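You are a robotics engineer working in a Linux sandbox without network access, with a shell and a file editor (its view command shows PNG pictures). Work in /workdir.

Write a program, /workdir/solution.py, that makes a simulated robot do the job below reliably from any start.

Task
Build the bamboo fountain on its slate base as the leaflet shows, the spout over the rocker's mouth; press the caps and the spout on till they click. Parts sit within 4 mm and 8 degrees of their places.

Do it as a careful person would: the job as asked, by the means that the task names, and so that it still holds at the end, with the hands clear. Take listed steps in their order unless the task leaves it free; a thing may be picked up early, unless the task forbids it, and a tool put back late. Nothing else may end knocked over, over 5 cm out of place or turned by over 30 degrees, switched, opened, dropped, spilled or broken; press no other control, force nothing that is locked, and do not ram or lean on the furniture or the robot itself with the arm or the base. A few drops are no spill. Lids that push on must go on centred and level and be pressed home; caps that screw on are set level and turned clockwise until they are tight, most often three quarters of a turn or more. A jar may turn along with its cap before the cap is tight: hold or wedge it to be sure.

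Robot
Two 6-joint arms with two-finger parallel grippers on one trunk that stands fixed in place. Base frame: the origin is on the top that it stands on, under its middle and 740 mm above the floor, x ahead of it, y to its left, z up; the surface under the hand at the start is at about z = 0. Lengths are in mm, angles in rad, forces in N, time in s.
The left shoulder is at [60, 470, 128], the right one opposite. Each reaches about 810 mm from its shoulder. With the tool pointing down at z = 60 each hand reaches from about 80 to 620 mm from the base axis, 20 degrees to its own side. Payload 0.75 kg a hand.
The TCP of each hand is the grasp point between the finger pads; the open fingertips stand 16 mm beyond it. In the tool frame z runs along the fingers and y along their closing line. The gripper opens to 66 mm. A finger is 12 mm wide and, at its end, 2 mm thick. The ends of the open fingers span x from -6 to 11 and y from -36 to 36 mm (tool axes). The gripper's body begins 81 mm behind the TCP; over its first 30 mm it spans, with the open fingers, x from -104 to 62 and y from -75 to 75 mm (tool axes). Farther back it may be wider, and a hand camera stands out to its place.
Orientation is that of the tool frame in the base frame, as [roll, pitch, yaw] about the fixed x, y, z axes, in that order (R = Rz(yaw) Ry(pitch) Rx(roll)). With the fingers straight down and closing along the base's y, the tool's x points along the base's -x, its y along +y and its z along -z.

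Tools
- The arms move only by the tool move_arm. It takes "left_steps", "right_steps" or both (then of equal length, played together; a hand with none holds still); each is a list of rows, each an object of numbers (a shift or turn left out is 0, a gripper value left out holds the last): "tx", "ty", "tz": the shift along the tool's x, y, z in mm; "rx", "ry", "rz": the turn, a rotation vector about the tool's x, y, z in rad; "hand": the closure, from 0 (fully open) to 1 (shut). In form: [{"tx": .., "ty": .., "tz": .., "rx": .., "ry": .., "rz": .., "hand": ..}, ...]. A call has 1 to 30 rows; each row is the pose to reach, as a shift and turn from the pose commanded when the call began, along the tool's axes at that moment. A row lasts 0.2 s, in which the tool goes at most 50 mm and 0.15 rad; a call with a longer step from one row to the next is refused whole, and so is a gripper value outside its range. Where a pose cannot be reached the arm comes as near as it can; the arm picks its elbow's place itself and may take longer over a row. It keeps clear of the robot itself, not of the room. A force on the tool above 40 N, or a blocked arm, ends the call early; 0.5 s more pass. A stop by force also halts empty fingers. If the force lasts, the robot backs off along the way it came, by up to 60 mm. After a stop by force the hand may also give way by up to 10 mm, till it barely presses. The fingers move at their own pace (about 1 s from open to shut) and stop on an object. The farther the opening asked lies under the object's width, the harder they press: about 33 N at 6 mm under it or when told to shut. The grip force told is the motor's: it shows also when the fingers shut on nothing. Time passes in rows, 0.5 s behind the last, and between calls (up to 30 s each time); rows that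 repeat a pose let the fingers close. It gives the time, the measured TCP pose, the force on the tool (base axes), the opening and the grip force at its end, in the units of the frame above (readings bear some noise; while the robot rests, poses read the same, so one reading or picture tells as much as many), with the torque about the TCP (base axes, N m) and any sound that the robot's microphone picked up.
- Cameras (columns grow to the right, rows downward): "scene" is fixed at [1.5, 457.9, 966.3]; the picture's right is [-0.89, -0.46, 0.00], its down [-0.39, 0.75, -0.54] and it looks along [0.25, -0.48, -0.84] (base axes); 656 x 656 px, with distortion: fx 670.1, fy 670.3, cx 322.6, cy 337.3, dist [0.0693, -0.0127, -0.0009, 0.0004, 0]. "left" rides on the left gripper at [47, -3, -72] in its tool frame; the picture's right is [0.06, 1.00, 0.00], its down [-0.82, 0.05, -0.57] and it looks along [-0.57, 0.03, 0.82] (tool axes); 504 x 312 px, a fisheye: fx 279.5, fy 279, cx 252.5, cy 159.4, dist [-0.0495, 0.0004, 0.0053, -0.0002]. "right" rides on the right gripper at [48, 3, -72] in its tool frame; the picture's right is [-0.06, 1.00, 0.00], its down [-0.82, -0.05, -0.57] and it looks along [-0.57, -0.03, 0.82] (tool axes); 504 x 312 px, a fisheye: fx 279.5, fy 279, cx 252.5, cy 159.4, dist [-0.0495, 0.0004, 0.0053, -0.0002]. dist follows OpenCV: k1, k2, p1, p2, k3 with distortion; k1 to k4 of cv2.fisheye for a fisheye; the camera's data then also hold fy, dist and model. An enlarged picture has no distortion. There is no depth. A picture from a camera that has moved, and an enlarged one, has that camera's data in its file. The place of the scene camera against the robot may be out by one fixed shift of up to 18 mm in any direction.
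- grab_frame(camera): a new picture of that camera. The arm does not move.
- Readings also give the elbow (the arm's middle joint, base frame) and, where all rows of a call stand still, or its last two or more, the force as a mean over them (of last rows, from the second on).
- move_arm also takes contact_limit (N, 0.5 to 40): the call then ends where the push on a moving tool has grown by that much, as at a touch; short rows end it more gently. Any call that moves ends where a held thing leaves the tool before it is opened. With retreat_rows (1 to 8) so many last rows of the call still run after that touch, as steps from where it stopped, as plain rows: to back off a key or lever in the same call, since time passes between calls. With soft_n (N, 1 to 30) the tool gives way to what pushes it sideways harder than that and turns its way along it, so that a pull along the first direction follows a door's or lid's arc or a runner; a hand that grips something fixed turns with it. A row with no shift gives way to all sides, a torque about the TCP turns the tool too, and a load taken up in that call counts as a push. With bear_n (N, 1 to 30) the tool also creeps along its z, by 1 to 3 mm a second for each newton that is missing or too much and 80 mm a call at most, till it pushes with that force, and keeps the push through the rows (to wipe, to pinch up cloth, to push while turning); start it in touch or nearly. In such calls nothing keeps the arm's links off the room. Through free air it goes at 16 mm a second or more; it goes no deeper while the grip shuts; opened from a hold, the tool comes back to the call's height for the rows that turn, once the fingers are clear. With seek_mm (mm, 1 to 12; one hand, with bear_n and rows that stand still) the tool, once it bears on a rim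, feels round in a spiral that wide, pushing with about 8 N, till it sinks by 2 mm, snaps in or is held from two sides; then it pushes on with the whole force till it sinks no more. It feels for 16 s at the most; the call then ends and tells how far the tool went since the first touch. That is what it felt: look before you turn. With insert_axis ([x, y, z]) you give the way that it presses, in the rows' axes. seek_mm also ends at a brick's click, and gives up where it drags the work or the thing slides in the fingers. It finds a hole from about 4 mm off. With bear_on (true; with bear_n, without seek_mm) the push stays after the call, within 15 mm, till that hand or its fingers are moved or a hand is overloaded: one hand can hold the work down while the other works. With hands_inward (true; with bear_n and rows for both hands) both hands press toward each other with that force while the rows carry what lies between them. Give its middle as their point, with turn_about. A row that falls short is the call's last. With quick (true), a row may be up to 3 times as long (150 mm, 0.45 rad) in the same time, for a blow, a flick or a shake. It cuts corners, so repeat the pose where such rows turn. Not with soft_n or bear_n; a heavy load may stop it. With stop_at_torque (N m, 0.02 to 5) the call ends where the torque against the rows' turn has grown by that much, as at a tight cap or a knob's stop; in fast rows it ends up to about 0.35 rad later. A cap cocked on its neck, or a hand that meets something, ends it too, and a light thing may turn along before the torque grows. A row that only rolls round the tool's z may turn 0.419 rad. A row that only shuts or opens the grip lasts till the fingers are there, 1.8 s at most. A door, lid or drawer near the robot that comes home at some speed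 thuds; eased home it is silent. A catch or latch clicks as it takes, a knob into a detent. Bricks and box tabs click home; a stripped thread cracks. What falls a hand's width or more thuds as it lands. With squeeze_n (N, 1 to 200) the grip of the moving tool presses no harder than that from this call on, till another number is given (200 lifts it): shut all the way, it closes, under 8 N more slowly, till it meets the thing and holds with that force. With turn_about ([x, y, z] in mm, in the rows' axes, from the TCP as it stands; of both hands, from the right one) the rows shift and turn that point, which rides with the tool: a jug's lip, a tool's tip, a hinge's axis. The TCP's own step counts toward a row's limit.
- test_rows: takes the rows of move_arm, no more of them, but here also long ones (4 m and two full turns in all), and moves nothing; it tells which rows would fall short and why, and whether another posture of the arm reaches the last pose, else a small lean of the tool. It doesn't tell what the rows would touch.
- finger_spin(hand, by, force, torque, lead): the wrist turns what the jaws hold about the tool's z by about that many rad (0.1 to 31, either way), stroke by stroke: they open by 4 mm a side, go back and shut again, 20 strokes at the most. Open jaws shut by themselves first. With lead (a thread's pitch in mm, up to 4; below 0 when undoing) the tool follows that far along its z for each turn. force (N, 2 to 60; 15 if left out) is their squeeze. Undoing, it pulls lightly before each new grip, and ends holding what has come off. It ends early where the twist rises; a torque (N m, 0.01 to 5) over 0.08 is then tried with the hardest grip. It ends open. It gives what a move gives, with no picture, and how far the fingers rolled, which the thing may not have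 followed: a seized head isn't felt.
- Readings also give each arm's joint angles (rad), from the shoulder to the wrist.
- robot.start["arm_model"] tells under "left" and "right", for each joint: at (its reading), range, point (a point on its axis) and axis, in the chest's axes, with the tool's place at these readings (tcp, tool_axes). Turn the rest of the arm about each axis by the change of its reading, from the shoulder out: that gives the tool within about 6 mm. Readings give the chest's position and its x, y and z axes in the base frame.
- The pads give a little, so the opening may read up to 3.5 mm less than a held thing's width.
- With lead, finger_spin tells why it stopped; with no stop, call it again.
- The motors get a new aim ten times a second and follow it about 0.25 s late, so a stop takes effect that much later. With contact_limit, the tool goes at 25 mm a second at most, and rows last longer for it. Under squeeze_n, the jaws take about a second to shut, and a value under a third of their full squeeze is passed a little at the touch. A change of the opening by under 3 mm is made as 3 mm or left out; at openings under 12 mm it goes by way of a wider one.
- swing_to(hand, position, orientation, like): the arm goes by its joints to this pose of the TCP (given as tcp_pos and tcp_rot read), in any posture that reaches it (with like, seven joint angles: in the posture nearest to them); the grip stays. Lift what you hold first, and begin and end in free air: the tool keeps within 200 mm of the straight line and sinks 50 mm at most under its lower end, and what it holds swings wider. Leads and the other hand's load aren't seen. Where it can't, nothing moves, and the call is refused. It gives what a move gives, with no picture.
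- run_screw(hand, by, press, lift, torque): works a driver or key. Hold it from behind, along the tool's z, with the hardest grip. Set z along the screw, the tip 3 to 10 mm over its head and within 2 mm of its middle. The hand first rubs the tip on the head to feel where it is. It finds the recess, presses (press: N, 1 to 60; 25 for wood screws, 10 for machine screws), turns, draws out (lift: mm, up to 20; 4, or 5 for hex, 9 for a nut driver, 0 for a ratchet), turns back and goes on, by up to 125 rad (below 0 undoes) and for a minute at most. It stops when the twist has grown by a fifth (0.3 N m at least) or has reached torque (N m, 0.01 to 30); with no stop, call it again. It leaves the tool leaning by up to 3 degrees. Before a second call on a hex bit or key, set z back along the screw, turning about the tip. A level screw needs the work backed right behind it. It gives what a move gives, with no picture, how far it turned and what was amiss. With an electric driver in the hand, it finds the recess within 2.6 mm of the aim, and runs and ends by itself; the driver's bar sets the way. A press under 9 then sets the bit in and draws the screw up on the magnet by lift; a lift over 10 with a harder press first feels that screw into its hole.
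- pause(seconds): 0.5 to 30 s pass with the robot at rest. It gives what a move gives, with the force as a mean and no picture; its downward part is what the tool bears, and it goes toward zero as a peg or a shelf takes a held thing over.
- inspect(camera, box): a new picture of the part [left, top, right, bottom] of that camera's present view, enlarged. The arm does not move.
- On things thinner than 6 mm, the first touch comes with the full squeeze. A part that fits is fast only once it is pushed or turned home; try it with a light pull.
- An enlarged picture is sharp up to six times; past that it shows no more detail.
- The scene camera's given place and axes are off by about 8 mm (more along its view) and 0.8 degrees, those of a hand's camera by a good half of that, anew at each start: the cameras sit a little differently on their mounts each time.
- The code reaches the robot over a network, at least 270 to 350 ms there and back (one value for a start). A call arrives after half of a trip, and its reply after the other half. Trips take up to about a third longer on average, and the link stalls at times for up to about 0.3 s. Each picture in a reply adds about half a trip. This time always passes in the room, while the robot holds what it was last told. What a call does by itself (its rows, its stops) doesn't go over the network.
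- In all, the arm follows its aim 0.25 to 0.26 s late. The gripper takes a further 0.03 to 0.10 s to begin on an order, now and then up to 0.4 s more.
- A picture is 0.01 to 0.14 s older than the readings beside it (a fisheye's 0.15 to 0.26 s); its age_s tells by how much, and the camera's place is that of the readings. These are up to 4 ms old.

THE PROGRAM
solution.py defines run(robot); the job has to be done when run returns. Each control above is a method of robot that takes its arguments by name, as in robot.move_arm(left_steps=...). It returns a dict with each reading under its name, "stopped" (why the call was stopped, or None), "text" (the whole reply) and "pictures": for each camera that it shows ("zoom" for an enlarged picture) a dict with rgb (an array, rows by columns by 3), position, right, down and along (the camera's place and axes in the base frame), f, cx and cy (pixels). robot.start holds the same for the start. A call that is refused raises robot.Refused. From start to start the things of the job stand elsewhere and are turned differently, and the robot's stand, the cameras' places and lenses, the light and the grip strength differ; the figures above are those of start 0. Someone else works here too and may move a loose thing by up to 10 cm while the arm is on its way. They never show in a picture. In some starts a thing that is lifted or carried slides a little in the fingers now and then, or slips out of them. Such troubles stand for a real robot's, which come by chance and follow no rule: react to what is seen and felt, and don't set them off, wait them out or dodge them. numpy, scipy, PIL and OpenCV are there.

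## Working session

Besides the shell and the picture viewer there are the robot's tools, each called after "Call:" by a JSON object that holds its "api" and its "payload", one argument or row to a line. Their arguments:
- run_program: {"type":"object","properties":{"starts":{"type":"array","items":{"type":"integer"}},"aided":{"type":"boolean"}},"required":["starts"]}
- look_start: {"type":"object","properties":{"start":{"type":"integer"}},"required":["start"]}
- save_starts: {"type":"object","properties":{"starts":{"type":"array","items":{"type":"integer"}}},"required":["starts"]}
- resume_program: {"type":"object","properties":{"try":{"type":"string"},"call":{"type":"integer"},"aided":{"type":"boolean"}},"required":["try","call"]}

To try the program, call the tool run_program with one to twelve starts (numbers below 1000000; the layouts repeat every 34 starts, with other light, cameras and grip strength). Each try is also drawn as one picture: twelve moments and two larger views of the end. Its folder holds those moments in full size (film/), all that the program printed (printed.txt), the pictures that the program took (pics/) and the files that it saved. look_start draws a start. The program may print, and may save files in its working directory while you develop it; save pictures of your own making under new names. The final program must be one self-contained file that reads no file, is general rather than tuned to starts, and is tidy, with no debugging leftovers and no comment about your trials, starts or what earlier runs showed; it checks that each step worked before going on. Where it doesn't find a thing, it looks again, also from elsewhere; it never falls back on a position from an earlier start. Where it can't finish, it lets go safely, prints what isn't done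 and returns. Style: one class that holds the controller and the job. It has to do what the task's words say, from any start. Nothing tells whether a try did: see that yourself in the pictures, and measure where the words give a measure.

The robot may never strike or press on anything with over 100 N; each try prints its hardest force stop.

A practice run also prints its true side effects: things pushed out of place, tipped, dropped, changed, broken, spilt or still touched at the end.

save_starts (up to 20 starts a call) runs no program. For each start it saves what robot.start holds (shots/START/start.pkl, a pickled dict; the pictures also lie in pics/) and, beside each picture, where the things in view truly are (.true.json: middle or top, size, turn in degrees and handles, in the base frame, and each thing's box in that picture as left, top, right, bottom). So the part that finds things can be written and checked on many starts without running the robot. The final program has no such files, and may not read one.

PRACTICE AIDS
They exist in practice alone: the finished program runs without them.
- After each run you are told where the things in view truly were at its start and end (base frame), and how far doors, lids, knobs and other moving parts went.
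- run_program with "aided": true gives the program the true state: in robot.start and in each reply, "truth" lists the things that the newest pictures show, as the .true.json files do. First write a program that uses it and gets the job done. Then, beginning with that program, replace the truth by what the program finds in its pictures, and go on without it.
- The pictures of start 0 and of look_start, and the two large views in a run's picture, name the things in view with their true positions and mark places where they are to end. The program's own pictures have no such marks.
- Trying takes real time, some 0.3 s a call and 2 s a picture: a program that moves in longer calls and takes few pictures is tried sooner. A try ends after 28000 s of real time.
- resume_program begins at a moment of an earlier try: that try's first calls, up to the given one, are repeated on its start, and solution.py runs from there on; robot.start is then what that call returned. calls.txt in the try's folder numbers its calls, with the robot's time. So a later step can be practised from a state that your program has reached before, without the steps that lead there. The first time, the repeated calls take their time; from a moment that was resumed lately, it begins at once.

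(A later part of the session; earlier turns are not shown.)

```bash
cd /workdir && cat src/i_job.py
```

```text
    # ------------------------------------------------------------ close looks

    def close_views(self, points, border=14):
        return [view for view in (self.look(arm, points, border) for arm in (None, *self.arms)) if view]

    def close_fit(self, views, part, place, spread, worker):
        """Fits a part, and the base with it, to the views of all cameras.

        place(x, trim) is its pose for the six parameters x and a correction of the working hand's pose."""
        self.dev_fit(views, part, worker)  #dev
        form, about, middle = part.kind.form, self.tool(worker)[:3, 3], place(np.zeros(6), np.eye(4))[:3, 3]
        aims = [apply(view.camera, np.linalg.norm(middle - view.camera[:3, 3]) * Z) for view in views]
        slack = [[0.5] * 3 + [0.0003] * 3 if view.arm is None else [2.0] * 3 + [0.004] * 3 for view in views]
        full_spread = spread_of(np.ones(6), [1.5] * 3, [0.005] * 3, *slack)
        full_spread[:6, :6] = spread

        def trim(x):
            return nudged(np.eye(4), x[6:12], about)

        def poses(x, twin):
            cameras = [trim(x) @ view.camera if view.arm is worker else nudged(view.camera, v, aim)
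                       for view, aim, v in zip(views, aims, x[12:].reshape(-1, 6))]
            T = place(x[:6], trim(x)) @ twin
            return [(camera, T) for camera in cameras] + [(camera, self.base.T) for camera in cameras]

        def run(start, reaches, twin=np.eye(4)):
            screens = self.standing(part, self.base) + [(form, poses(start, twin)[0][1], reaches[0] / 2 + 1)]
            pairs = [(view, form, self.standing(part)) for view in views] + [(view, BASE.form, screens) for view in views]
            result = fit(pairs, lambda x: poses(x, twin), full_spread, reaches, start)
            lines = result.lines[:len(views)]
            result.pairs = pairs  #dev
            result.T, result.trim, result.twin = result.poses[0][1], trim(result.x), twin
            result.match = sum(line.match * line.seen for line in lines) / (sum(line.seen for line in lines) + 5)
            result.merit = result.match - 0.008 * result.strain
            return result

        best = run(np.zeros(len(full_spread)), (4, 3, 2))
        for attempt in range(14):
            if best.match > 0.93 - 0.012 * attempt:
                break
            start = np.zeros(len(full_spread))
            start[:6] = self.random.multivariate_normal(np.zeros(6), spread) * np.minimum(attempt, np.repeat([1.5, 1 + attempt / 5], 3))
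            best = max(best, run(start, (10, 6, 3.5, 2)), key=lambda result: result.merit)
        rivals = [run(best.x, (10, 6, 3.5, 2), twin) for twin in part.kind.twins if best.match < 0.93 and not worker.held]
        self.dev_rivals = [best.merit] + [r.merit for r in rivals]  #dev
        best = max([best, *(rival for rival in rivals if rival.merit > max(best.merit + 0.05, 0.78))], key=lambda result: result.merit)
        if not np.allclose(best.twin, np.eye(4)): self.dev("NOTE twin", part.kind.name, np.array(self.dev_rivals))  #dev
        return run(best.x, (2, 1.5), best.twin)

    def locate(self, part, T, worker, seated=False, views=None):
        """Looks closely at a part that should rest at T; gives its pose, or None if it is not there."""
        kind, middle, axis = part.kind, apply(T, part.kind.form.centre), T[:3, :3] @ part.kind.axis
        points = apply(T, kind.form.points)
        views = views or self.close_views(np.vstack([points, oblong(70, 70, SLAB, *middle[:2])]) if seated else points, 22)
        spread = spread_of([3, 3, 4], [0.06] * 3) if seated else spread_of([5, 5, 1], [0.04, 0.04, 0.1])
        if kind.turns and kind is not RAIL:
            spread[3:, 3:] += (0.2 if kind is POST and not seated else 0.05) * np.outer(axis, axis)
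        result = self.close_fit(views, part, lambda x, _: nudged(T, x, middle), spread, worker)
        shown, fill = np.array([filled(view, camera, kind.form, result.T, self.standing(part))
                                for view, (camera, _) in zip(views, result.poses)]).T
        self.dev_show("locate " + kind.name, views, result, result.pairs)  #dev
        self.dev("    moved", apply(result.T, kind.form.centre) - middle, np.degrees(result.x[3:6]), "trim", result.x[6:9], "fill", fill, "match", result.match)  #dev
        if not convincing(result.match, shown @ fill / (shown.sum() + 1e-9)):
            return None
        worker.trim = result.trim @ worker.trim
        return result.T

    def locate_load(self, arm):
        """Measures how the part lies in the fingers and where the hand is against the base."""
        kind, tool, grip = arm.held.kind, self.tool(arm), arm.grip
        points = apply(tool @ grip, kind.form.points)
        views = self.close_views(np.vstack([points, oblong(70, 70, SLAB, *points.mean(0)[:2])]))
        spread = spread_of([4, 1, 4], [0.03, 0.15, 0.03])
        if kind.turns:
            spread[3:, 3:] += 0.02 * np.outer(grip[:3, :3] @ kind.axis, grip[:3, :3] @ kind.axis)
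        result = self.close_fit(views, arm.held, lambda x, trim: trim @ tool @ nudged(grip, x, PAD), spread, arm)
        self.dev_show("load " + kind.name, views, result, result.pairs)  #dev
        self.dev("    grip", result.x[:3], np.degrees(result.x[3:6]), "trim", result.x[6:9], np.degrees(result.x[9:12]), "tip", (result.T - tool @ grip)[:3, 3], "match", result.match)  #dev
        if result.match < 0.62:
            return False
        arm.trim, arm.grip = result.trim @ arm.trim, nudged(grip, result.x[:6], PAD) @ result.twin
        return True

    def change_view(self, arm, T):
        """Moves an empty hand to some other place from which its camera sees a point."""
        arm.trim, target = np.eye(4), T[:3, 3]
        screens = self.standing() + self.arm_bodies(self.other(arm))
        choices = self.viewpoints(arm, target, (200, 400), (0.3, 1.1), 20)
        choices.sort(key=lambda q: hidden(circle(25, 25, count=4) + target, self.camera(arm, q)[:3, 3], screens).sum())
        self.go_to_any(arm, choices[:8])

    def forget(self, things):
        self.things = [thing for thing in self.things if not any(thing is other for other in things)]
        for step in self.steps:
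            if any(step.part is thing for thing in things):
                step.part = None

    def find_again(self, things):
        self.dev("FIND AGAIN", [thing.kind.name for thing in things], things[0].T[:3, 3])  #dev
        self.forget(things)
        self.search([thing.kind for thing in things], apply(things[0].T, things[0].kind.form.centre))

    def check_table(self):
        """Finds anew the things that the scene camera no longer shows at their places; tells if all were there."""
        things = [thing for thing in self.things if thing.kind is not LEAFLET
                  and not any(other.kind is thing.kind and alike(thing.kind, thing.T, other.T, 4, 0.2) for other in self.suspects)]
        view = self.look(None, np.vstack([apply(thing.T, thing.kind.skin[::20]) for thing in [self.base, *things]]), 20)
        for thing in things:
            if thing.kind.holds:
                shown, fill = filled(view, view.camera, thing.kind.form, thing.T, self.standing(thing))
                moved = shown > 0.6 and fill < 0.25
            else:
                finding = self.examine(thing.kind, thing.T, [view], thing)
                moved = finding.shown > 0.4 and not (finding.match > 0.55 and alike(thing.kind, finding.T, thing.T, 6, 0.04))
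                self.dev("    board", thing.kind.name, finding.shown, finding.match, np.array(offset(thing.kind, finding.T, thing.T)))  #dev
            if not moved:
                continue
            self.dev("NOTE moved", thing.kind.name)  #dev
            self.suspects.append(Bag(kind=thing.kind, T=thing.T))
            if thing is self.base:
                self.follow_base()
            elif thing.built:
                self.review([step for step in self.steps if step.part is thing])
            else:
                self.find_again([thing] + [part for part in self.loose_parts() if thing.kind is HOLDER and beside(thing, part) < 0])
            return False
        return True

    # ------------------------------------------------------------ handling parts

    def grip(self, arm, opening):
        self.play(arm, [arm.command], opening)

    def relax(self, arm):
        self.play(arm, [self.command_for(arm, arm.q)])

    def withdraw(self, arm, tool, pace):
        """Moves straight toward a pose, as far as the arm reaches."""
        self.follow(arm, self.line(arm, self.tool(arm), tool, 8)[0] or [arm.q], pace, free=False)

    def take(self, carry):
        """Grips a part and lifts it clear; tells False if it or another thing has been moved meanwhile."""
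        arm, hold, part = carry.arm, carry.hold, carry.part
        self.travel(arm, self.posture(arm, backed(carry.start @ hold.tool, STANDOFF)), SPAN)
        T = self.locate(part, carry.start, arm, seated=beside(self.base, part) < 0)
        if T is not None:
            part.T = T
        if not self.check_table():
            return False
        if T is None:
            self.find_again([part])
        if T is None or not alike(part.kind, T, carry.start, 6, 0.17):
            return False
        tool = T @ hold.tool
        tool = raised(tool, max(0, 2 - apply(tool, hand_points(carry.take_opening)[0])[:, 2].min()))
        self.slide(arm, backed(tool, 40), opening=carry.take_opening)
        self.settle(arm, backed(tool, 40), tolerance=2.5)
        self.slide(arm, backed(tool, 1), 12)
        self.settle(arm, tool, tolerance=1.2)
        grip = inv(self.tool(arm)) @ T
        self.grip(arm, 0)
        self.dev("  gripped", part.kind.name, arm.opening, "of", hold.width, self.reply[arm.side + "_finger_force"], self.dev_miss); self.dev_miss.clear()  #dev
        if not -5 < arm.opening - hold.width < 3:
            raise Setback(f"the fingers missed the {part.kind.name}")
        arm.held, arm.grip, arm.width = part, pose(-apply(grip @ hold.tool, PAD)[1] * Y) @ grip, arm.opening
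        self.withdraw(arm, raised(self.tool(arm), 38), 12)
        self.check_load(arm)
        return True

    def check_load(self, arm):
        if arm.opening < arm.width - 6:
            raise Setback(f"the {arm.held.kind.name} slipped out of the fingers")

    def load_pose(self, arm):
        return self.tool(arm) @ arm.grip

    def tool_for(self, arm, T):
        """The tool pose that puts the held part at T."""
        return T @ inv(arm.grip)

    def watch_load(self, carry):
        """Sees how the part lies in the fingers, and checks that it can be set in like that."""
        arm = carry.arm
        self.check_load(arm)
        if not self.locate_load(arm):
            self.change_view(self.other(arm), self.load_pose(arm))
            if not self.locate_load(arm):
                return
        tool = self.tool_for(arm, carry.end)
        slide = untwist(arm.grip @ carry.hold.tool)
        if np.linalg.norm(slide * np.repeat([1, 60], 3)) > 6:
            postures = [self.posture(arm, way) for way in (tool, raised(tool, carry.entry + 12), backed(tool, 40))]
            if any(q is None or self.gap(arm, q, carry.put_opening, self.obstacles()) < -2 for q in postures):
                raise Setback(f"the {arm.held.kind.name} has shifted in the fingers")

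    def align(self, carry, T, tip, tolerance):
        """Brings the held part to a pose, most exactly at one of its points, by sight."""
        arm = carry.arm
        for _ in range(4):
            self.settle(arm, self.tool_for(arm, T), apply(arm.grip, tip), tolerance)
            self.watch_load(carry)
            miss = apply(self.load_pose(arm), tip) - apply(T, tip)
            self.dev("    align", miss, np.degrees(offset(arm.held.kind, self.load_pose(arm), T)[1]), self.dev_miss); self.dev_miss.clear()  #dev
            if np.linalg.norm(miss * [1, 1, 0.3]) < 1.4 * tolerance and alike(arm.held.kind, self.load_pose(arm), T, 9, 0.04 * tolerance):
                break

    def lower(self, arm, goal, catches):
        """Lowers the held part straight down to its goal, in short steps at the heights where it may catch.

        Where it does catch, the hand circles a little."""
        def sink(ways, pace):
            path = [self.posture(arm, self.tool_for(arm, pose(way) @ goal)) for way in ways]
            if any(q is None for q in path):
                raise Setback(f"the {arm.side} arm cannot reach")
            self.follow(arm, path, pace, free=False)
            self.dev_miss.append(("W" if len(ways) > 1 else round(float(aim), 1), *np.round(self.load_pose(arm)[:3, 3] - goal[:3, 3], 1).tolist(), arm.force[2]))  #dev
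            return self.load_pose(arm)[2, 3] - goal[2, 3]

        aim = height = self.load_pose(arm)[2, 3] - goal[2, 3]
        while aim > -3 and height - aim < (4.5 if arm.force[2] > 10 else 8.5):
            free = min([aim - catch - 2 for catch in catches if height > catch - 4] + [aim - 2, 18])
            aim = max(aim - max(free, 4), -3)
            height = sink([aim * Z], 25)
            if height - aim > 3.5 and any(-4 < height - catch < 2.5 for catch in catches if catch):
                height = sink([*circle(2.5, aim, count=8), aim * Z], 2.5)
        self.dev("    lower", self.dev_miss); self.dev_miss.clear()  #dev

    def let_go(self, arm, opening):
        """Opens the fingers and backs away along them."""
        if arm.held:
            arm.held.T, arm.held = self.load_pose(arm), None
        self.grip(arm, opening)
        self.withdraw(arm, backed(self.tool(arm), STANDOFF), 16)
        self.grip(arm, SPAN)

    def put(self, carry):
        """Carries the held part over its goal and sets it in."""
        arm, goal, kind = carry.arm, carry.end, carry.part.kind
        tip, catches = np.zeros(3) if carry.entry else kind.form.centre, [carry.entry]
        if carry.final and kind is RAIL:
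            tip, catches = apply(inv(goal) @ self.base.T, [*CANE_HOLES[0], goal[2, 3]]), [carry.entry - 18 * k for k in range(4)]
        if carry.final and kind is ROCKER:
            goal = goal @ pose(R=rot(-0.04 * Y))
        arm.trim, self.clicked, self.presses = np.eye(4), False, 0
        self.travel(arm, self.posture(arm, self.tool_for(arm, raised(goal, carry.entry + 22))))
        self.watch_load(carry)
        for _ in range(5):
            self.slide(arm, self.tool_for(arm, raised(goal, carry.entry + 12)))
            self.align(carry, raised(goal, carry.entry + 6), tip, 1.0 if carry.entry else 3.0)
            self.lower(arm, goal, catches)
            if carry.entry and self.load_pose(arm)[2, 3] - goal[2, 3] < min(catches) - 2.5:
                self.locate_load(arm)
            height = self.load_pose(arm)[2, 3] - goal[2, 3]
            if not carry.entry or self.clicked or height < min(catches) - 3.5:
                if arm.force[2] > 6:
                    self.relax(arm)
                return self.let_go(arm, carry.put_opening)
            self.withdraw(arm, raised(self.tool(arm), carry.entry + 10 - height), 12)
        raise Setback(f"the {kind.name} does not go in")

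    def push(self, arm, point):
        """Bears straight down at a point, firmly and then ever harder till something has clicked; then eases off."""
        top = self.tool(arm)
        for force in (9, 14, 19, 23, 27, 31, 34):
            sunk = top[2, 3] - self.tool(arm)[2, 3]
            q = self.posture(arm, raised(top, -sunk))
            if q is None or self.clicked and force > 20 or sunk > 14:
                break
            frames = chain(np.zeros(3), q + arm.errors[:6])
            load = torques(frames, apply(frames.tool @ inv(top), point), -force * Z)
            command = self.command_for(arm, q, np.tanh(load * GIVE / 0.01)) + GIVE * load
            self.play(arm, np.linspace(arm.command, command, 3)[1:])
            self.dev("    push", force, self.tool(arm)[:3, 3] - top[:3, 3], arm.force)  #dev
        self.relax(arm)

    def touch(self, part, point, shift, leans):
        """Sets the shut fingertips on a point of a part, in a posture in which they can go on by a shift."""
        tools = np.array([pose(point, rot(k * np.pi / 8 * Z) @ rot((np.pi + lean) * Y)) @ pose(-TIP) for k in range(16) for lean in leans])
        choices = [(cost + 8 * (1 + tool[2, 2]) + np.linalg.norm(self.tool(arm)[:3, 3] - point) / 1500
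                    + self.random.uniform(0, 0.2), arm, tool)
                   for arm in self.arms for cost, tool in zip(self.reach_costs(arm, tools, 30), tools) if np.isfinite(cost)]
        for _, arm, tool in sorted(choices, key=lambda choice: choice[0]):
            if all(self.room_at(arm, way, 0, 30, self.obstacles(part))[0] < 1 for way in (tool, pose(shift) @ tool)):
                break
        else:
            raise Setback(f"no hand can get at the {part.kind.name}")
        self.make_way(arm, [raised(tool, STANDOFF), tool, pose(shift) @ tool], apply(part.T, part.kind.skin[::6]))
        self.travel(arm, self.posture(arm, raised(tool, 35)), 0)
        self.grip(arm, 0)
        self.locate(part, part.T, arm, seated=True)
        self.slide(arm, raised(tool, 8))
        self.settle(arm, raised(tool, 6), TIP, 1.5)
        self.slide(arm, raised(tool, -3), 6, free=False)
        return arm, tool

    def press(self, part, step):
        """Presses a part that sits loosely on its place home."""
        top = apply(raised(self.goal_of(step), 1), part.kind.form.points[:, 2].max() * Z)
        top[2] = max(top[2], apply(part.T, part.kind.form.points)[:, 2].max())
        arm, tool = self.touch(part, top, -5 * Z, np.linspace(-0.3, 0.3, 5))
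        self.push(arm, top)
        self.presses += 1
        self.withdraw(arm, raised(tool, 50), 12)
        self.grip(arm, SPAN)
        self.follow_up(part, self.goal_of(step), arm)

    def drag(self, part):
        """Draws a low part that no hand can grip over the table, to where it has more room."""
        points, others = apply(part.T, part.kind.skin), self.standing(part) + self.fixtures()
        shift = max(circle(55, count=16), key=lambda way: sum(clearance(points + k * way, 0, others, 80) for k in (0.3, 0.6, 1)))
        top = apply(part.T, part.kind.form.centre + 13 * X * (part.kind is RAIL))
        top[2] = points[:, 2].max()
        arm, tool = self.touch(part, top, shift, np.linspace(-0.45, 0.45, 7))
        self.slide(arm, raised(tool, -6), 6, free=False)
        self.slide(arm, pose(shift) @ raised(tool, -6), 6, free=False)
        self.withdraw(arm, pose(shift) @ raised(tool, STANDOFF), 12)
        self.grip(arm, SPAN)
        part.T = pose(shift) @ part.T
        self.follow_up(part, part.T, arm)

    def make_way(self, arm, tools, points):
        """Parks the other hand clear of an arm's coming tool poses, with its camera on some points."""
        busy = [arm.q] + [self.posture(arm, tool) for tool in tools]
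        self.watch(self.other(arm), points, [q for q in busy if q is not None])

    def bring(self, carry):
        """Makes one carry, and looks at what came of it."""
        arm, part = carry.arm, carry.part
        tools = [T @ carry.hold.tool for T in (carry.start, carry.end)]
        self.make_way(arm, [*(backed(tool, STANDOFF) for tool in tools), *tools, raised(tools[1], carry.entry + 5)],
                      apply(raised(carry.end, carry.entry + 5), part.kind.skin[::6]))
        if arm.held or self.take(carry):
            self.put(carry)
            self.follow_up(part, carry.end, arm)

    def follow_up(self, part, meant, worker):
        """Sees where a part has come to rest. If it seems to sit amiss, it is looked at from elsewhere too."""
        found, seated = [], beside(self.base, part) < 0
        for attempt, guess in enumerate((meant, part.T, meant) if seated else (meant,)):
            if attempt:
                self.change_view(worker, guess)
            T = self.locate(part, guess, worker, seated)
            if T is not None:
                found.append(T)
                self.dev("RESULT", part.kind.name, (inv(self.base.T) @ T)[:3, 3], np.array(offset(part.kind, T, meant)), self.clicked)  #dev
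                if alike(part.kind, T, meant, *SEATED):
                    break
        if found:
            part.T = found[-1]
        else:
            self.find_again([part])

    # ------------------------------------------------------------ the job

    def advance(self, step):
        """Does the next thing that a step needs."""
        kind, goal = step.kind, self.goal_of(step)
        held = [arm.held for arm in self.arms if arm.held]
        done = [other for other in self.steps if other.part]
        part = min((part for part in self.loose_parts() if part.kind is kind), key=lambda part: offset(kind, part.T, goal)[0], default=None)
        home = not step.clicks or self.clicked and self.presses > 0
        if held:
            self.move_one(held, step)
        elif done and step.reviews < step.setbacks // 2:
            step.reviews += 1
            self.review(done)
        elif part is None:
            if self.search([kind]):
                raise Setback(f"the {kind.name} was not found")
        elif not home and self.presses < 2 and alike(kind, part.T, raised(goal, 2.5), 4.5, SEATED[1]):
            self.press(part, step)
        elif home and alike(kind, part.T, goal, *(CLICKED_ON if kind is CAP else SEATED)):
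            part.built, step.part, self.clicked, self.presses = True, part, False, 0
        else:
            first = self.hindrance() or part
            near = [other for other in self.loose_parts() if other is not first and apart(other, first) < 70]
            self.move_one([first, *sorted(near, key=lambda other: apart(other, first)), *[part] * (first is not part)], step)

    def move_one(self, parts, step):
        """Carries the first of some parts for which there is a way; failing that, drags the first into the open."""
        carry = next(filter(None, (self.plan(part, step) for part in parts)), None)
        if carry:
            self.bring(carry)
        elif apply(parts[0].T, parts[0].kind.skin)[:, 2].max() < 40 and not any(arm.held for arm in self.arms):
            self.drag(parts[0])
        else:
            raise Setback(f"no hand can bring the {step.kind.name}")

    def recover(self):
        """Gets the hands clear after a setback, and looks for a part that has been lost."""
        for arm in self.arms:
            part = arm.held
            if part:
                self.withdraw(arm, raised(self.tool(arm), 25), 12)
                self.grip(arm, 0)
                part.T = self.load_pose(arm)
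                if arm.opening > arm.width - 6:
                    continue
            if part or self.tool(arm)[2, 3] < CRUISE_HEIGHT + 15:
                self.let_go(arm, min(max(arm.opening, arm.width if part else 0) + 15, SPAN))
            if part:
                self.find_again([part])

    def assemble(self):
        """Works at the first step that is not done, till all are or one has been tried too often."""
        upset = False
        while (step := next((step for step in self.steps if not step.part), None)) and step.tries < 24 and step.setbacks < 7:
            step.tries += 1
            try:
                if upset:
                    self.recover()
                upset = False
                self.advance(step)
                if all(other.part for other in self.steps):
                    self.review(self.steps)
            except (Setback, self.robot.Refused) as setback:
                print(f"Setback: {setback}")
                self.dev("SETBACK", setback)  #dev
                step.setbacks, upset = step.setbacks + 1, True

    def review(self, steps):
        """Looks the parts of finished steps over, and reopens the steps whose parts are out of place."""
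        points = np.vstack([apply(self.goal_of(step), step.kind.skin[::25]) for step in steps])
        for arm in self.arms:
            self.watch(arm, points, [self.other(arm).q])
        views, amiss = self.close_views(points, 25), []
        for step in steps:
            T = self.locate(step.part, self.goal_of(step), self.arms[0], True, views)
            self.arms[0].trim = np.eye(4)
            if T is None or not alike(step.kind, T, self.goal_of(step), *SEATED):
                amiss.append(step)
        for step in amiss:
            part, goal = step.part, self.goal_of(step)
            self.dev("NOTE amiss", step.kind.name)  #dev
            self.follow_up(part, goal, min(self.arms, key=lambda arm: np.linalg.norm(arm.shoulder - goal[:3, 3])))
            if not alike(step.kind, part.T, goal, *(CLICKED_ON if step.kind is CAP else SEATED)):
                part.built, step.part = False, None

    def leave(self):
        """Sets down what a hand still holds, and takes both hands clear."""
        for arm in self.arms:
            try:
                if arm.held:
                    carry = self.plan(arm.held, Bag(kind=None, setbacks=0))
                    if carry:
                        self.put(carry)
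                    else:
                        self.lower(arm, raised(self.load_pose(arm), -self.load_pose(arm)[2, 3]), range(0, 400, 4))
                        self.let_go(arm, SPAN)
                self.recover()
                self.go_to_any(arm, self.viewpoints(arm, arm.shoulder * [5, 0.8, 0], (330, 450), (1.0, 1.5), 5))
            except (Setback, self.robot.Refused) as setback:
                print(f"Setback: {setback}")

    def build(self):
        try:
            self.survey()
            self.assemble()
        except (Setback, self.robot.Refused) as setback:
            print(f"Setback: {setback}")
        self.leave()
        undone = [step.kind.name for step in self.steps if not step.part]
        print("Not in place: " + ", ".join(undone) if undone else "The fountain is built.")
        self.dev("END", undone)  #dev
```

```bash
cd /workdir && cat src/e_arm.py src/h_plan.py
```

```text
# ---------------------------------------------------------------- the controller and the job

Setback = RuntimeError
ROW_KEYS = ("tx", "ty", "tz", "rx", "ry", "rz")
CRUISE_HEIGHT = 185  # mm; a hand and its load cross the table above this
STANDOFF = 70  # mm from which the fingers go in straight
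CARRY_COST = 2.5
SEATED, CLICKED_ON = (3.5, 0.11), (6, 0.25)  # mm and rad by which a part in its place may seem to be off


class FountainBuilder:
    """Finds the parts, plans grips for them and builds the fountain, checking each step with the cameras."""

    def __init__(self, robot):
        self.robot = robot
        self.random = np.random.default_rng(1)
        self.lenses = robot.start["pictures"]
        self.clicked, self.presses = False, 0
        self.arms = [self.new_arm(side) for side in ("left", "right")]
        self.note(robot.start)
        for arm in self.arms:
            arm.command = arm.q.copy()
            arm.lens = inv(arm.read) @ camera_pose(self.lenses[arm.side])
        self.scene_fix = np.eye(4)
        self.balance = {}
        self.table_ends = np.array([-530.0, 530.0])
        self.floor = 165
        self.base = None
        self.things, self.suspects = [], []
        self.steps = leaflet_steps()

    def new_arm(self, side):
        model = self.robot.start["arm_model"][side]
        way = np.sign(model["axis"][0][2])
        return Bag(side=side, shoulder=np.add(model["point"][1], self.robot.start["chest position"]),
                   signs=np.array([way, 1, 1, way, 1, way]), errors=np.zeros(len(ARM_ERRORS)), spread=spread_of(ARM_ERRORS),
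                   sights=[], trim=np.eye(4), lead=np.zeros(6), adrift=True, held=None, grip=None, width=0)

    def other(self, arm):
        return self.arms[arm is self.arms[0]]

    # ------------------------------------------------------------ where the robot is

    def note(self, reply):
        for arm in self.arms:
            roll, pitch, yaw = reply[arm.side + "_tcp_rot"]
            arm.read = pose(reply[arm.side + "_tcp_pos"], rot(yaw * Z) @ rot(pitch * Y) @ rot(roll * X))
            arm.q = np.delete(reply[arm.side + "_joint angles"], 2) * arm.signs
            arm.opening, arm.force = reply[arm.side + "_opening"], reply[arm.side + "_force"]
        self.reply = reply  #dev
        return self.listen(reply)

    def listen(self, reply):
        self.clicked |= any(word in reply["text"].partition("heard")[2] for word in ("snap", "click"))
        return reply

    def tool(self, arm, q=None):
        """The tool's true pose, as far as it is known."""
        return arm.trim @ true_tool(arm.shoulder, arm.q if q is None else q, arm.errors)

    def rough_postures(self, arm, tools):
        """Joint readings for many true tool poses, leaving the joints' flex aside."""
        return backward(np.zeros(3), inv(stand(arm.shoulder, arm.errors)) @ tools) - arm.errors[:6]

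    def posture(self, arm, tool):
        """Joint readings at which the tool truly has this pose, or None."""
        q = bent = backward(np.zeros(3), inv(arm.trim @ stand(arm.shoulder, arm.errors)) @ tool)
        if np.isnan(bent).any():
            return None
        for _ in range(3):
            q = bent - bending(q, arm.errors)
        return q if within_limits(q, 0.04) else None

    def links(self, arm, q):
        frames, foot = chain(np.zeros(3), q + bending(q, arm.errors)), arm.trim @ stand(arm.shoulder, arm.errors)
        return foot @ frames.upper, foot @ frames.lower, foot @ frames.tool

    def arm_bodies(self, arm, q=None, opening=None):
        upper, lower, tool = self.links(arm, arm.q if q is None else q)
        fingers = [(form, tool @ T, margin) for T in finger_poses(arm.opening if opening is None else opening)
                   for form, margin in ((FINGERTIP, 1.5), (FINGER_ROOT, 3))]
        return [(UPPER_LINK, upper, 8), (LOWER_LINK, lower, 8), (WRIST, tool, 6), (PALM, tool, 5)] + fingers

    def fixtures(self):
        feet = [apply(stand(arm.shoulder, arm.errors), np.zeros(3)) * [1, 1, 0] for arm in self.arms]
        return [(PLINTH, pose(foot), 3) for foot in feet] + [(MAST, pose(np.mean(feet, 0) - 60 * X), 8)]

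    def standing(self, *without):
        """The things that rest somewhere, as obstacles."""
        left_out = [id(thing) for thing in without] + [id(arm.held) for arm in self.arms]
        return [(thing.kind.form, thing.T, 12 if thing.kind is LEAFLET else 0) for thing in self.things if id(thing) not in left_out]

    def obstacles(self, *without):
        """All that the arms must not touch; what lies beyond the table's ends counts as a wall."""
        walls = [(SLAB_OF_ROOM, pose(y * Y, rot(np.sign(y) * np.pi / 2 * X)), 0) for y in self.table_ends]
        return self.standing(*without) + self.fixtures() + walls + [(SLAB_OF_ROOM, pose(self.floor * Z), 0)]

    def gap(self, arm, q, opening, obstacles, limit=12, laden=False):
        """Free room round an arm in a posture, up to a limit."""
        points, margins = hand_points(opening)
        read = chain(arm.shoulder, q)
        outlying = apply(read.tool, points[(np.hypot(points[:, 0], points[:, 1]) > 62) | (points[:, 2] > 10)])
        own = clearance(outlying, 0, [(UPPER_LINK, read.upper, 20), (LOWER_LINK, read.lower, 3),
                                      (KEEP_OUT, pose(arm.shoulder * [1, 1, 0]), 0)], 5)
        if own < 0:
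            return own - 1
        upper, lower, tool = self.links(arm, q)
        points = [apply(tool, points), apply(upper, UPPER_BEADS[:, :3]), apply(lower, LOWER_BEADS[:, :3]), apply(tool, [-165 * Z])]
        margins = [margins, UPPER_BEADS[:, 3], LOWER_BEADS[:, 3], 45]
        if laden and arm.held:
            points.append(apply(tool @ arm.grip, arm.held.kind.skin))
            margins.append(np.ones(len(points[-1])))
        return clearance(np.vstack(points), np.hstack(margins), obstacles, limit)

    def plinth_room(self, arm, q, opening):
        points = apply(forward(arm.shoulder, q), hand_points(opening)[0])
        return clearance(points, 0, [(KEEP_OUT, pose(arm.shoulder * [1, 1, 0]), 0)], 20)

    def allowed(self, arm, tool, opening):
        """Whether the controller lets the hand come as near to its own plinth as a grip at a tool pose asks."""
        for q in (self.posture(arm, way) for way in (tool, backed(tool, 40), raised(tool, 38))):
            if q is not None and self.plinth_room(arm, q, opening) < 20:
                tools = [forward(arm.shoulder, p) for p in np.linspace(arm.command, q, 9)[1:]]
                inward = unit((arm.shoulder - tools[-1][:3, 3]) * [1, 1, 0])
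                wider = (arm.opening - opening) / 2 * abs(inward @ tools[-1][:3, 1])
                reply = self.robot.test_rows(**self.rows(arm, [*tools, pose((3 - wider) * inward) @ tools[-1]]))
                if str(len(tools) + 1) in reply["text"].partition("(")[0]:
                    return False
        return True

    # ------------------------------------------------------------ moving

    def rows(self, arm, tools, opening=None):
        undo = inv(forward(arm.shoulder, arm.command))
        hand = {} if opening is None else {"hand": float(np.clip(1 - opening / SPAN, 0, 1))}
        return {arm.side + "_steps": [dict(zip(ROW_KEYS, map(float, untwist(undo @ tool))), **hand) for tool in tools]}

    def play(self, arm, commands, opening=None):
        """Sends commanded postures as rows."""
        commands = list(subdivided([arm.command, *commands], 40)[1:]) + [commands[-1]]
        for first in range(0, len(commands), 30):
            batch = commands[first:first + 30]
            was = np.r_[arm.command, arm.q]  #dev
            reply = self.note(self.robot.move_arm(**self.rows(arm, [forward(arm.shoulder, q) for q in batch], opening)))
            self.dev_move(arm, was, batch)  #dev
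            arm.command = arm.q.copy() if reply["stopped"] else batch[-1]
            self.dev_reply(arm)  #dev
            fell_short = "out of reach" in reply["text"]
            arm.adrift |= fell_short or bool(reply["stopped"])
            if reply["stopped"]:
                raise Setback(f"the {arm.side} arm stopped: {reply['stopped']}")
            if fell_short:
                arm.command = self.command_for(arm, arm.q)
                if stride(arm.command, batch[-1]) > 20:
                    raise Setback(f"the {arm.side} arm fell short")

    def anchor(self, arm):
        """Makes a hand's commanded pose known exactly, by commanding it outright."""
        T = forward(arm.shoulder, arm.command)
        angles = [np.arctan2(T[2, 1], T[2, 2]), -np.arcsin(T[2, 0]), np.arctan2(T[1, 0], T[0, 0])]
        arm.adrift = False
        self.note(self.robot.swing_to(hand=arm.side, position=T[:3, 3].tolist(), orientation=list(map(float, angles)),
                                      like=np.insert(arm.command * arm.signs, 2, 0).tolist()))

    def command_for(self, arm, q, heading=0):
        """The command under which the soft joints come to rest at q, each from the way that it is heading."""
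        return q - SAG * weight_torques(q) + arm.lead + heading * STICTION

    def follow(self, arm, path, pace=34, opening=None, free=True):
        """Moves along a path of postures; in free air it also learns how far the joints trail."""
        before, heading, commands = arm.q, np.zeros(6), []
        for q in paced([arm.q, *path], pace):
            moving = np.abs(q - before) > 3e-4
            heading, before = np.where(moving, np.sign(q - before), heading), np.where(moving, q, before)
            commands.append(self.command_for(arm, q, heading))
        self.play(arm, commands, opening)
        if free and not arm.adrift:
            arm.lead = np.clip(arm.lead + 0.17 * np.clip(q - arm.q, -0.012, 0.012) * (heading != 0), -0.03, 0.03)

    def line(self, arm, start, end, step=15):
        """Postures along a straight line between two tool poses, as far as the arm reaches."""
        change = untwist(inv(start) @ end)
        count = int(max(np.linalg.norm(change[:3]), 200 * np.linalg.norm(change[3:])) / step) + 1
        postures = (self.posture(arm, start @ twist(change * k / count)) for k in range(1, count + 1))
        path = list(itertools.takewhile(lambda q: q is not None, postures))
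        return path, len(path) == count

    def slide(self, arm, tool, pace=20, opening=None, free=True):
        path, whole = self.line(arm, self.tool(arm), tool)
        if not whole:
            raise Setback(f"the {arm.side} arm cannot reach")
        self.follow(arm, path, pace, opening, free)

    def settle(self, arm, tool, point=PAD, tolerance=0.5):
        """Brings a point of the tool frame to its place; the light wrist joints make up the last bit."""
        goal = self.posture(arm, tool)
        if goal is None:
            raise Setback(f"the {arm.side} arm cannot reach")
        for _ in range(7):
            now = self.tool(arm)
            miss = apply(tool, point) - apply(now, point)
            self.dev_miss.append(np.round(miss, 1).tolist())  #dev
            if np.linalg.norm(miss * [1, 1, 0.35]) < tolerance and np.linalg.norm(rotvec(inv(now) @ tool)) < 0.015:
                break
            step = goal - arm.q
            still = (np.abs(step) < 0.0025) & (np.arange(6) < 3)
            frames = chain(np.zeros(3), arm.q + arm.errors[:6])
            rates = np.hstack([np.cross(frames.axes, apply(frames.tool, point) - frames.pivots) * [1, 1, 0.3], 50 * frames.axes]).T
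            step[3:] += np.linalg.lstsq(rates[:, 3:], rates @ (step * still), rcond=None)[0]
            self.follow(arm, [arm.q + step * ~still], 2 if arm.adrift else 34)

    def climb(self, arm, q, opening, obstacles):
        """Postures straight up from q till hand and load are above all that stands on the table."""
        tool = self.tool(arm, q)
        lowest = apply(tool, hand_points(opening)[0])[:, 2].min()
        if arm.held:
            lowest = min(lowest, apply(tool @ arm.grip, arm.held.kind.skin)[:, 2].min())
        if lowest > CRUISE_HEIGHT - 5:
            return [q]
        least = min(self.gap(arm, q, opening, obstacles, laden=True), 4) - 1
        path = self.line(arm, tool, raised(tool, CRUISE_HEIGHT - lowest), 25)[0]
        return [q, *itertools.takewhile(lambda p: self.gap(arm, p, opening, obstacles, laden=True) > least, path)]

    def route(self, arm, goal, opening):
        """A free path of postures to a goal: up, across and down."""
        obstacles = self.obstacles() + [(form, T, 25) for form, T, _ in self.arm_bodies(self.other(arm))]
        up, down = (self.climb(arm, q, opening, obstacles) for q in (arm.q, goal))
        ends = [self.gap(arm, q, opening, obstacles, laden=True) for q in (up[-1], down[-1])]

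        def free(path, least):
            postures = subdivided(path, 18)
            return within_limits(postures[1:], 0.1).all() and all(self.gap(arm, q, opening, obstacles, laden=True) > least
                                                                  for q in self.random.permutation(postures))

        if stride(arm.q, goal) < 70 and free([arm.q, goal], 6):
            return [goal]
        for attempt in range(400):
            count = min(attempt, 1 + attempt % 2)
            scatter = min(0.1 + attempt / 150, 0.7)
            vias = np.linspace(up[-1], down[-1], count + 2)[1:-1] + scatter * self.random.normal([0, -0.7, 0, 0, 0, 0], 1, (count, 6))
            vias = np.clip(vias, JOINT_LOW + 0.05, JOINT_HIGH - 0.05)
            if free([up[-1], *vias, down[-1]], min(*ends, 12 if attempt < 200 else 5) - 2):
                return up[1:] + list(vias) + down[::-1]
        raise Setback(f"no free way for the {arm.side} arm")

    def travel(self, arm, goal, opening=None):
        if goal is None:
            raise Setback(f"the {arm.side} arm cannot reach")
        if arm.adrift:
            self.follow(arm, self.climb(arm, arm.q, arm.opening, self.obstacles()))
            self.anchor(arm)
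        self.follow(arm, self.route(arm, goal, max(arm.opening, opening or 0)), opening=opening)

    def wake(self):
        """Lifts both hands."""
        for arm in self.arms:
            rise = max(280 - arm.read[2, 3], 1) / np.linalg.norm(arm.read[:2, 3] - arm.shoulder[:2])
            self.play(arm, [np.minimum(arm.q + [0, -rise, 0, 0, rise, 0], JOINT_HIGH)])
            self.anchor(arm)

    # ------------------------------------------------------------ planning

    def goal_of(self, step):
        return self.base.T @ step.seat

    def loose_parts(self):
        return [thing for thing in self.things if thing.kind.holds and not thing.built]

    def built_before(self, kind):
        """The parts that will have been added by the time that a kind's turn comes, as obstacles."""
        last = max(index for index, step in enumerate(self.steps) if step.kind is kind)
        return [(step.kind.form, self.goal_of(step), 0) for step in self.steps[:last] if not step.part]

    def reach_costs(self, arm, tools, lift):
        """Costs of gripping or letting go at many tool poses, by the arm's postures there and on the ways out."""
        costs = np.full(tools.shape[:-2], np.inf)
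        palm_height = (tools[..., 2, :3] @ PALM.points.T).min(-1) + tools[..., 2, 3]
        usable = (tools[..., 2, 2] < 0.05) & (np.abs(tools[..., 2, 1]) < 0.4) & (palm_height > 7)
        tools = tools[usable]
        postures = self.rough_postures(arm, np.array([tools, backed(tools, STANDOFF), raised(tools, lift)]))
        costs[usable] = ((awkwardness(postures).T * [0.6, 0.2, 0.3]).sum(1)
                         + 0.35 * np.arccos(np.clip(-tools[:, 2, 2], -1, 1)) ** 2 + 10 * tools[:, 2, 1] ** 2)
        return costs

    def room_at(self, arm, tool, width, lift, obstacles):
        """The cost of what is in the way of a grip at a tool pose, and the opening to come and go with."""
        best, q = (np.inf, SPAN), self.posture(arm, tool)
        openings = [(min(width + extra, SPAN), cost) for extra, cost in ((18, 0), (9, 0.7))
                    if q is not None and self.gap(arm, q, min(width + extra, SPAN), obstacles, 1) > -0.3]
        ways = [raised(tool, 7), backed(tool, 20), backed(tool, 45), backed(tool, STANDOFF), raised(tool, lift / 2), raised(tool, lift)]
        postures = [self.posture(arm, way) for way in ways if openings]
        for opening, cost in openings if all(p is not None for p in postures) else ():
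            if cost < best[0]:
                least = min(self.gap(arm, p, span, obstacles, 6) for p, span in zip(postures, [opening] * 3 + [SPAN, width, width]))
                if least > 0:
                    cost += (6 - least) ** 2 / 14 + (20 - self.plinth_room(arm, q, opening)) ** 2 / 150
                    best = min(best, (cost, opening))
        return best

    def place(self, kind, holds, T, entry, obstacles, jitter=0.02):
        """A pose of a part with the cost of each hand's each hold on it; what is in the way is added on demand."""
        poses = variants(kind, T)
        tools = poses[None] @ np.array([hold.tool for hold in holds])[:, None]
        costs = np.array([self.reach_costs(arm, tools, entry + 25) for arm in self.arms])
        costs += np.array([[hold.cost / 2] for hold in holds]) + self.random.uniform(0, jitter, costs.shape)
        costs = costs.reshape(-1, len(poses))
        return Bag(holds=holds, entry=entry, obstacles=obstacles, poses=poses, costs=costs, best=costs.min(1), openings={}, asked={})

    def checked(self, place, choice, ask=False):
        """Whether the cheapest way to use a hand and hold at a place has been checked for room; if not, it is now."""
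        key = (choice, place.costs[choice].argmin())
        if np.isinf(place.best[choice]) or key in (place.asked if ask else place.openings):
            return True
        arm, hold = self.arms[choice // len(place.holds)], place.holds[choice % len(place.holds)]
        tool = place.poses[key[1]] @ hold.tool
        if ask:
            place.asked[key] = cost = 0 if self.allowed(arm, tool, place.openings[key]) else np.inf
        else:
            cost, place.openings[key] = self.room_at(arm, tool, hold.width, place.entry + 25, place.obstacles)
        place.costs[key] += cost
        place.best[choice] = place.costs[choice].min()
        return False

    def stops(self, part, goal, room, count):
        """Poses in which a part can be put down to be gripped anew, each with the depth that it goes in."""
        kind, others = part.kind, self.standing(part) + self.fixtures()
        seats = [(self.goal_of(step), step.entry) for step in self.steps
                 if step.kind is kind is POST or is_cane(step.kind) and is_cane(kind)]
        found = [(T, entry) for T, entry in seats if goal is not None and not alike(kind, T, goal, 5, 1)
                 and clearance(apply(T, [30 * Z]), 0, self.standing(self.base), 12) >= 12]
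        for _ in range(20 * count):
            spot = self.random.uniform([90, self.table_ends[0] + 130, 0], [580, self.table_ends[1] - 90, 0])
            roll = self.random.uniform(0, np.pi) * (kind is POST)
            T = pose(spot) @ spin(self.random.uniform(0, 2 * np.pi)) @ self.random.choice(kind.rests) @ spin(roll)
            if len(found) < count and clearance(apply(T, kind.skin[::3]), 0, others, room) >= room:
                found.append((T, 0))
        return found

    def cheapest_chain(self, places, ends, bound=np.inf):
        """The cheapest chain of carries from the first of some places to one of the ends:
        its cost, and the choice of hand and hold and the place for its first carry."""
        while True:
            table = np.array([place.best for place in places], np.float32)
            left = np.where(ends, 0, np.inf).astype(np.float32)
            for _ in range(min(len(places) - 1, 5)):
                putting = table + left[:, None]
                taking = table + putting.min(0)
                left = np.minimum(left, taking.min(1) + CARRY_COST)
            if not taking[0].min() < bound:
                return np.inf, None, None
            links, at = [], 0
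            while not ends[at]:
                choice = taking[at].argmin()
                links += [(places[at], choice), (places[at := putting[:, choice].argmin()], choice)]
            if all(self.checked(*link, ask) for ask in (False, True) for link in [links[-1], *links]):
                return taking[0].min(), links[1][1], links[1][0]

    def plan(self, part, step):
        """The next carry of a part: toward its goal if it is the step's, by way of stops where need be; else just aside."""
        kind, obstacles, jitter = part.kind, self.obstacles(part), 0.02 + 0.3 * step.setbacks
        holds = kind.holds + [Bag(tool=inv(arm.grip), width=arm.width + 1.5, cost=0) for arm in self.arms if arm.held]
        for arm in self.arms:
            arm.trim = np.eye(4)
        source = self.place(kind, holds, part.T, 15, obstacles, jitter)
        for index, arm in enumerate(self.arms):
            if arm.held:
                source.best[:] = np.where(np.arange(len(source.best)) == (index + 1) * len(holds) - 1, 0, np.inf)
                source.openings = source.asked = dict.fromkeys(np.ndindex(source.costs.shape))
        goal = self.goal_of(step) if kind is step.kind else None
        best, targets = (np.inf, None, None), []
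        if goal is not None:
            targets = [self.place(kind, holds, goal, step.entry, obstacles, jitter)]
            best = self.cheapest_chain([source, *targets], [False, True])
        stops = []
        for room, count in ((60, 60 * len(kind.rests)), (25, 150 * len(kind.rests))):
            if best[0] > (CARRY_COST + 0.5 if not stops else 4 * CARRY_COST):
                for place, choice in itertools.product([source, *targets], range(len(source.best))):
                    while not self.checked(place, choice):
                        pass
                around = obstacles if targets else obstacles + self.built_before(kind)
                stops += [self.place(kind, holds, T, entry, around, jitter) for T, entry in self.stops(part, goal, room, count)]
                ends = [False] + [True] * len(targets) + [not targets] * len(stops)
                best = min(best, self.cheapest_chain([source, *targets, *stops], ends, best[0]), key=lambda chain: chain[0])
        cost, choice, end = best
        if np.isinf(cost):
            return None
        arm, hold = self.arms[choice // len(holds)], holds[choice % len(holds)]
        take, put = (place.costs[choice].argmin() for place in (source, end))
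        self.dev("PLAN", kind.name, arm.side, "final" if targets and end is targets[0] else end.poses[put][:3, 3].round(), "cost", cost, "pad", apply(hold.tool, PAD), "z", (source.poses[take] @ hold.tool)[:3, 2], (end.poses[put] @ hold.tool)[:3, 2], source.openings[choice, take], end.openings[choice, put])  #dev
        return Bag(part=part, arm=arm, hold=hold, start=source.poses[take], take_opening=source.openings[choice, take],
                   end=end.poses[put], put_opening=end.openings[choice, put], entry=end.entry,
                   final=any(end is target for target in targets))

    def taking_cost(self, part, obstacles):
        place = self.place(part.kind, part.kind.holds, part.T, 15, obstacles)
        while not self.checked(place, place.best.argmin()):
            pass
        return place.best.min()

    def hindrance(self):
        """A loose part that lies on the base, or that the growing fountain would put out of reach."""
        fixed = self.obstacles(*self.loose_parts())
        for part in self.loose_parts():
            room, later = beside(self.base, part), self.built_before(part.kind)
            if later and (room < -5 or room < 120
                          and self.taking_cost(part, fixed + later) > max(self.taking_cost(part, fixed) + 1, 3)):
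                return part
        return None
```

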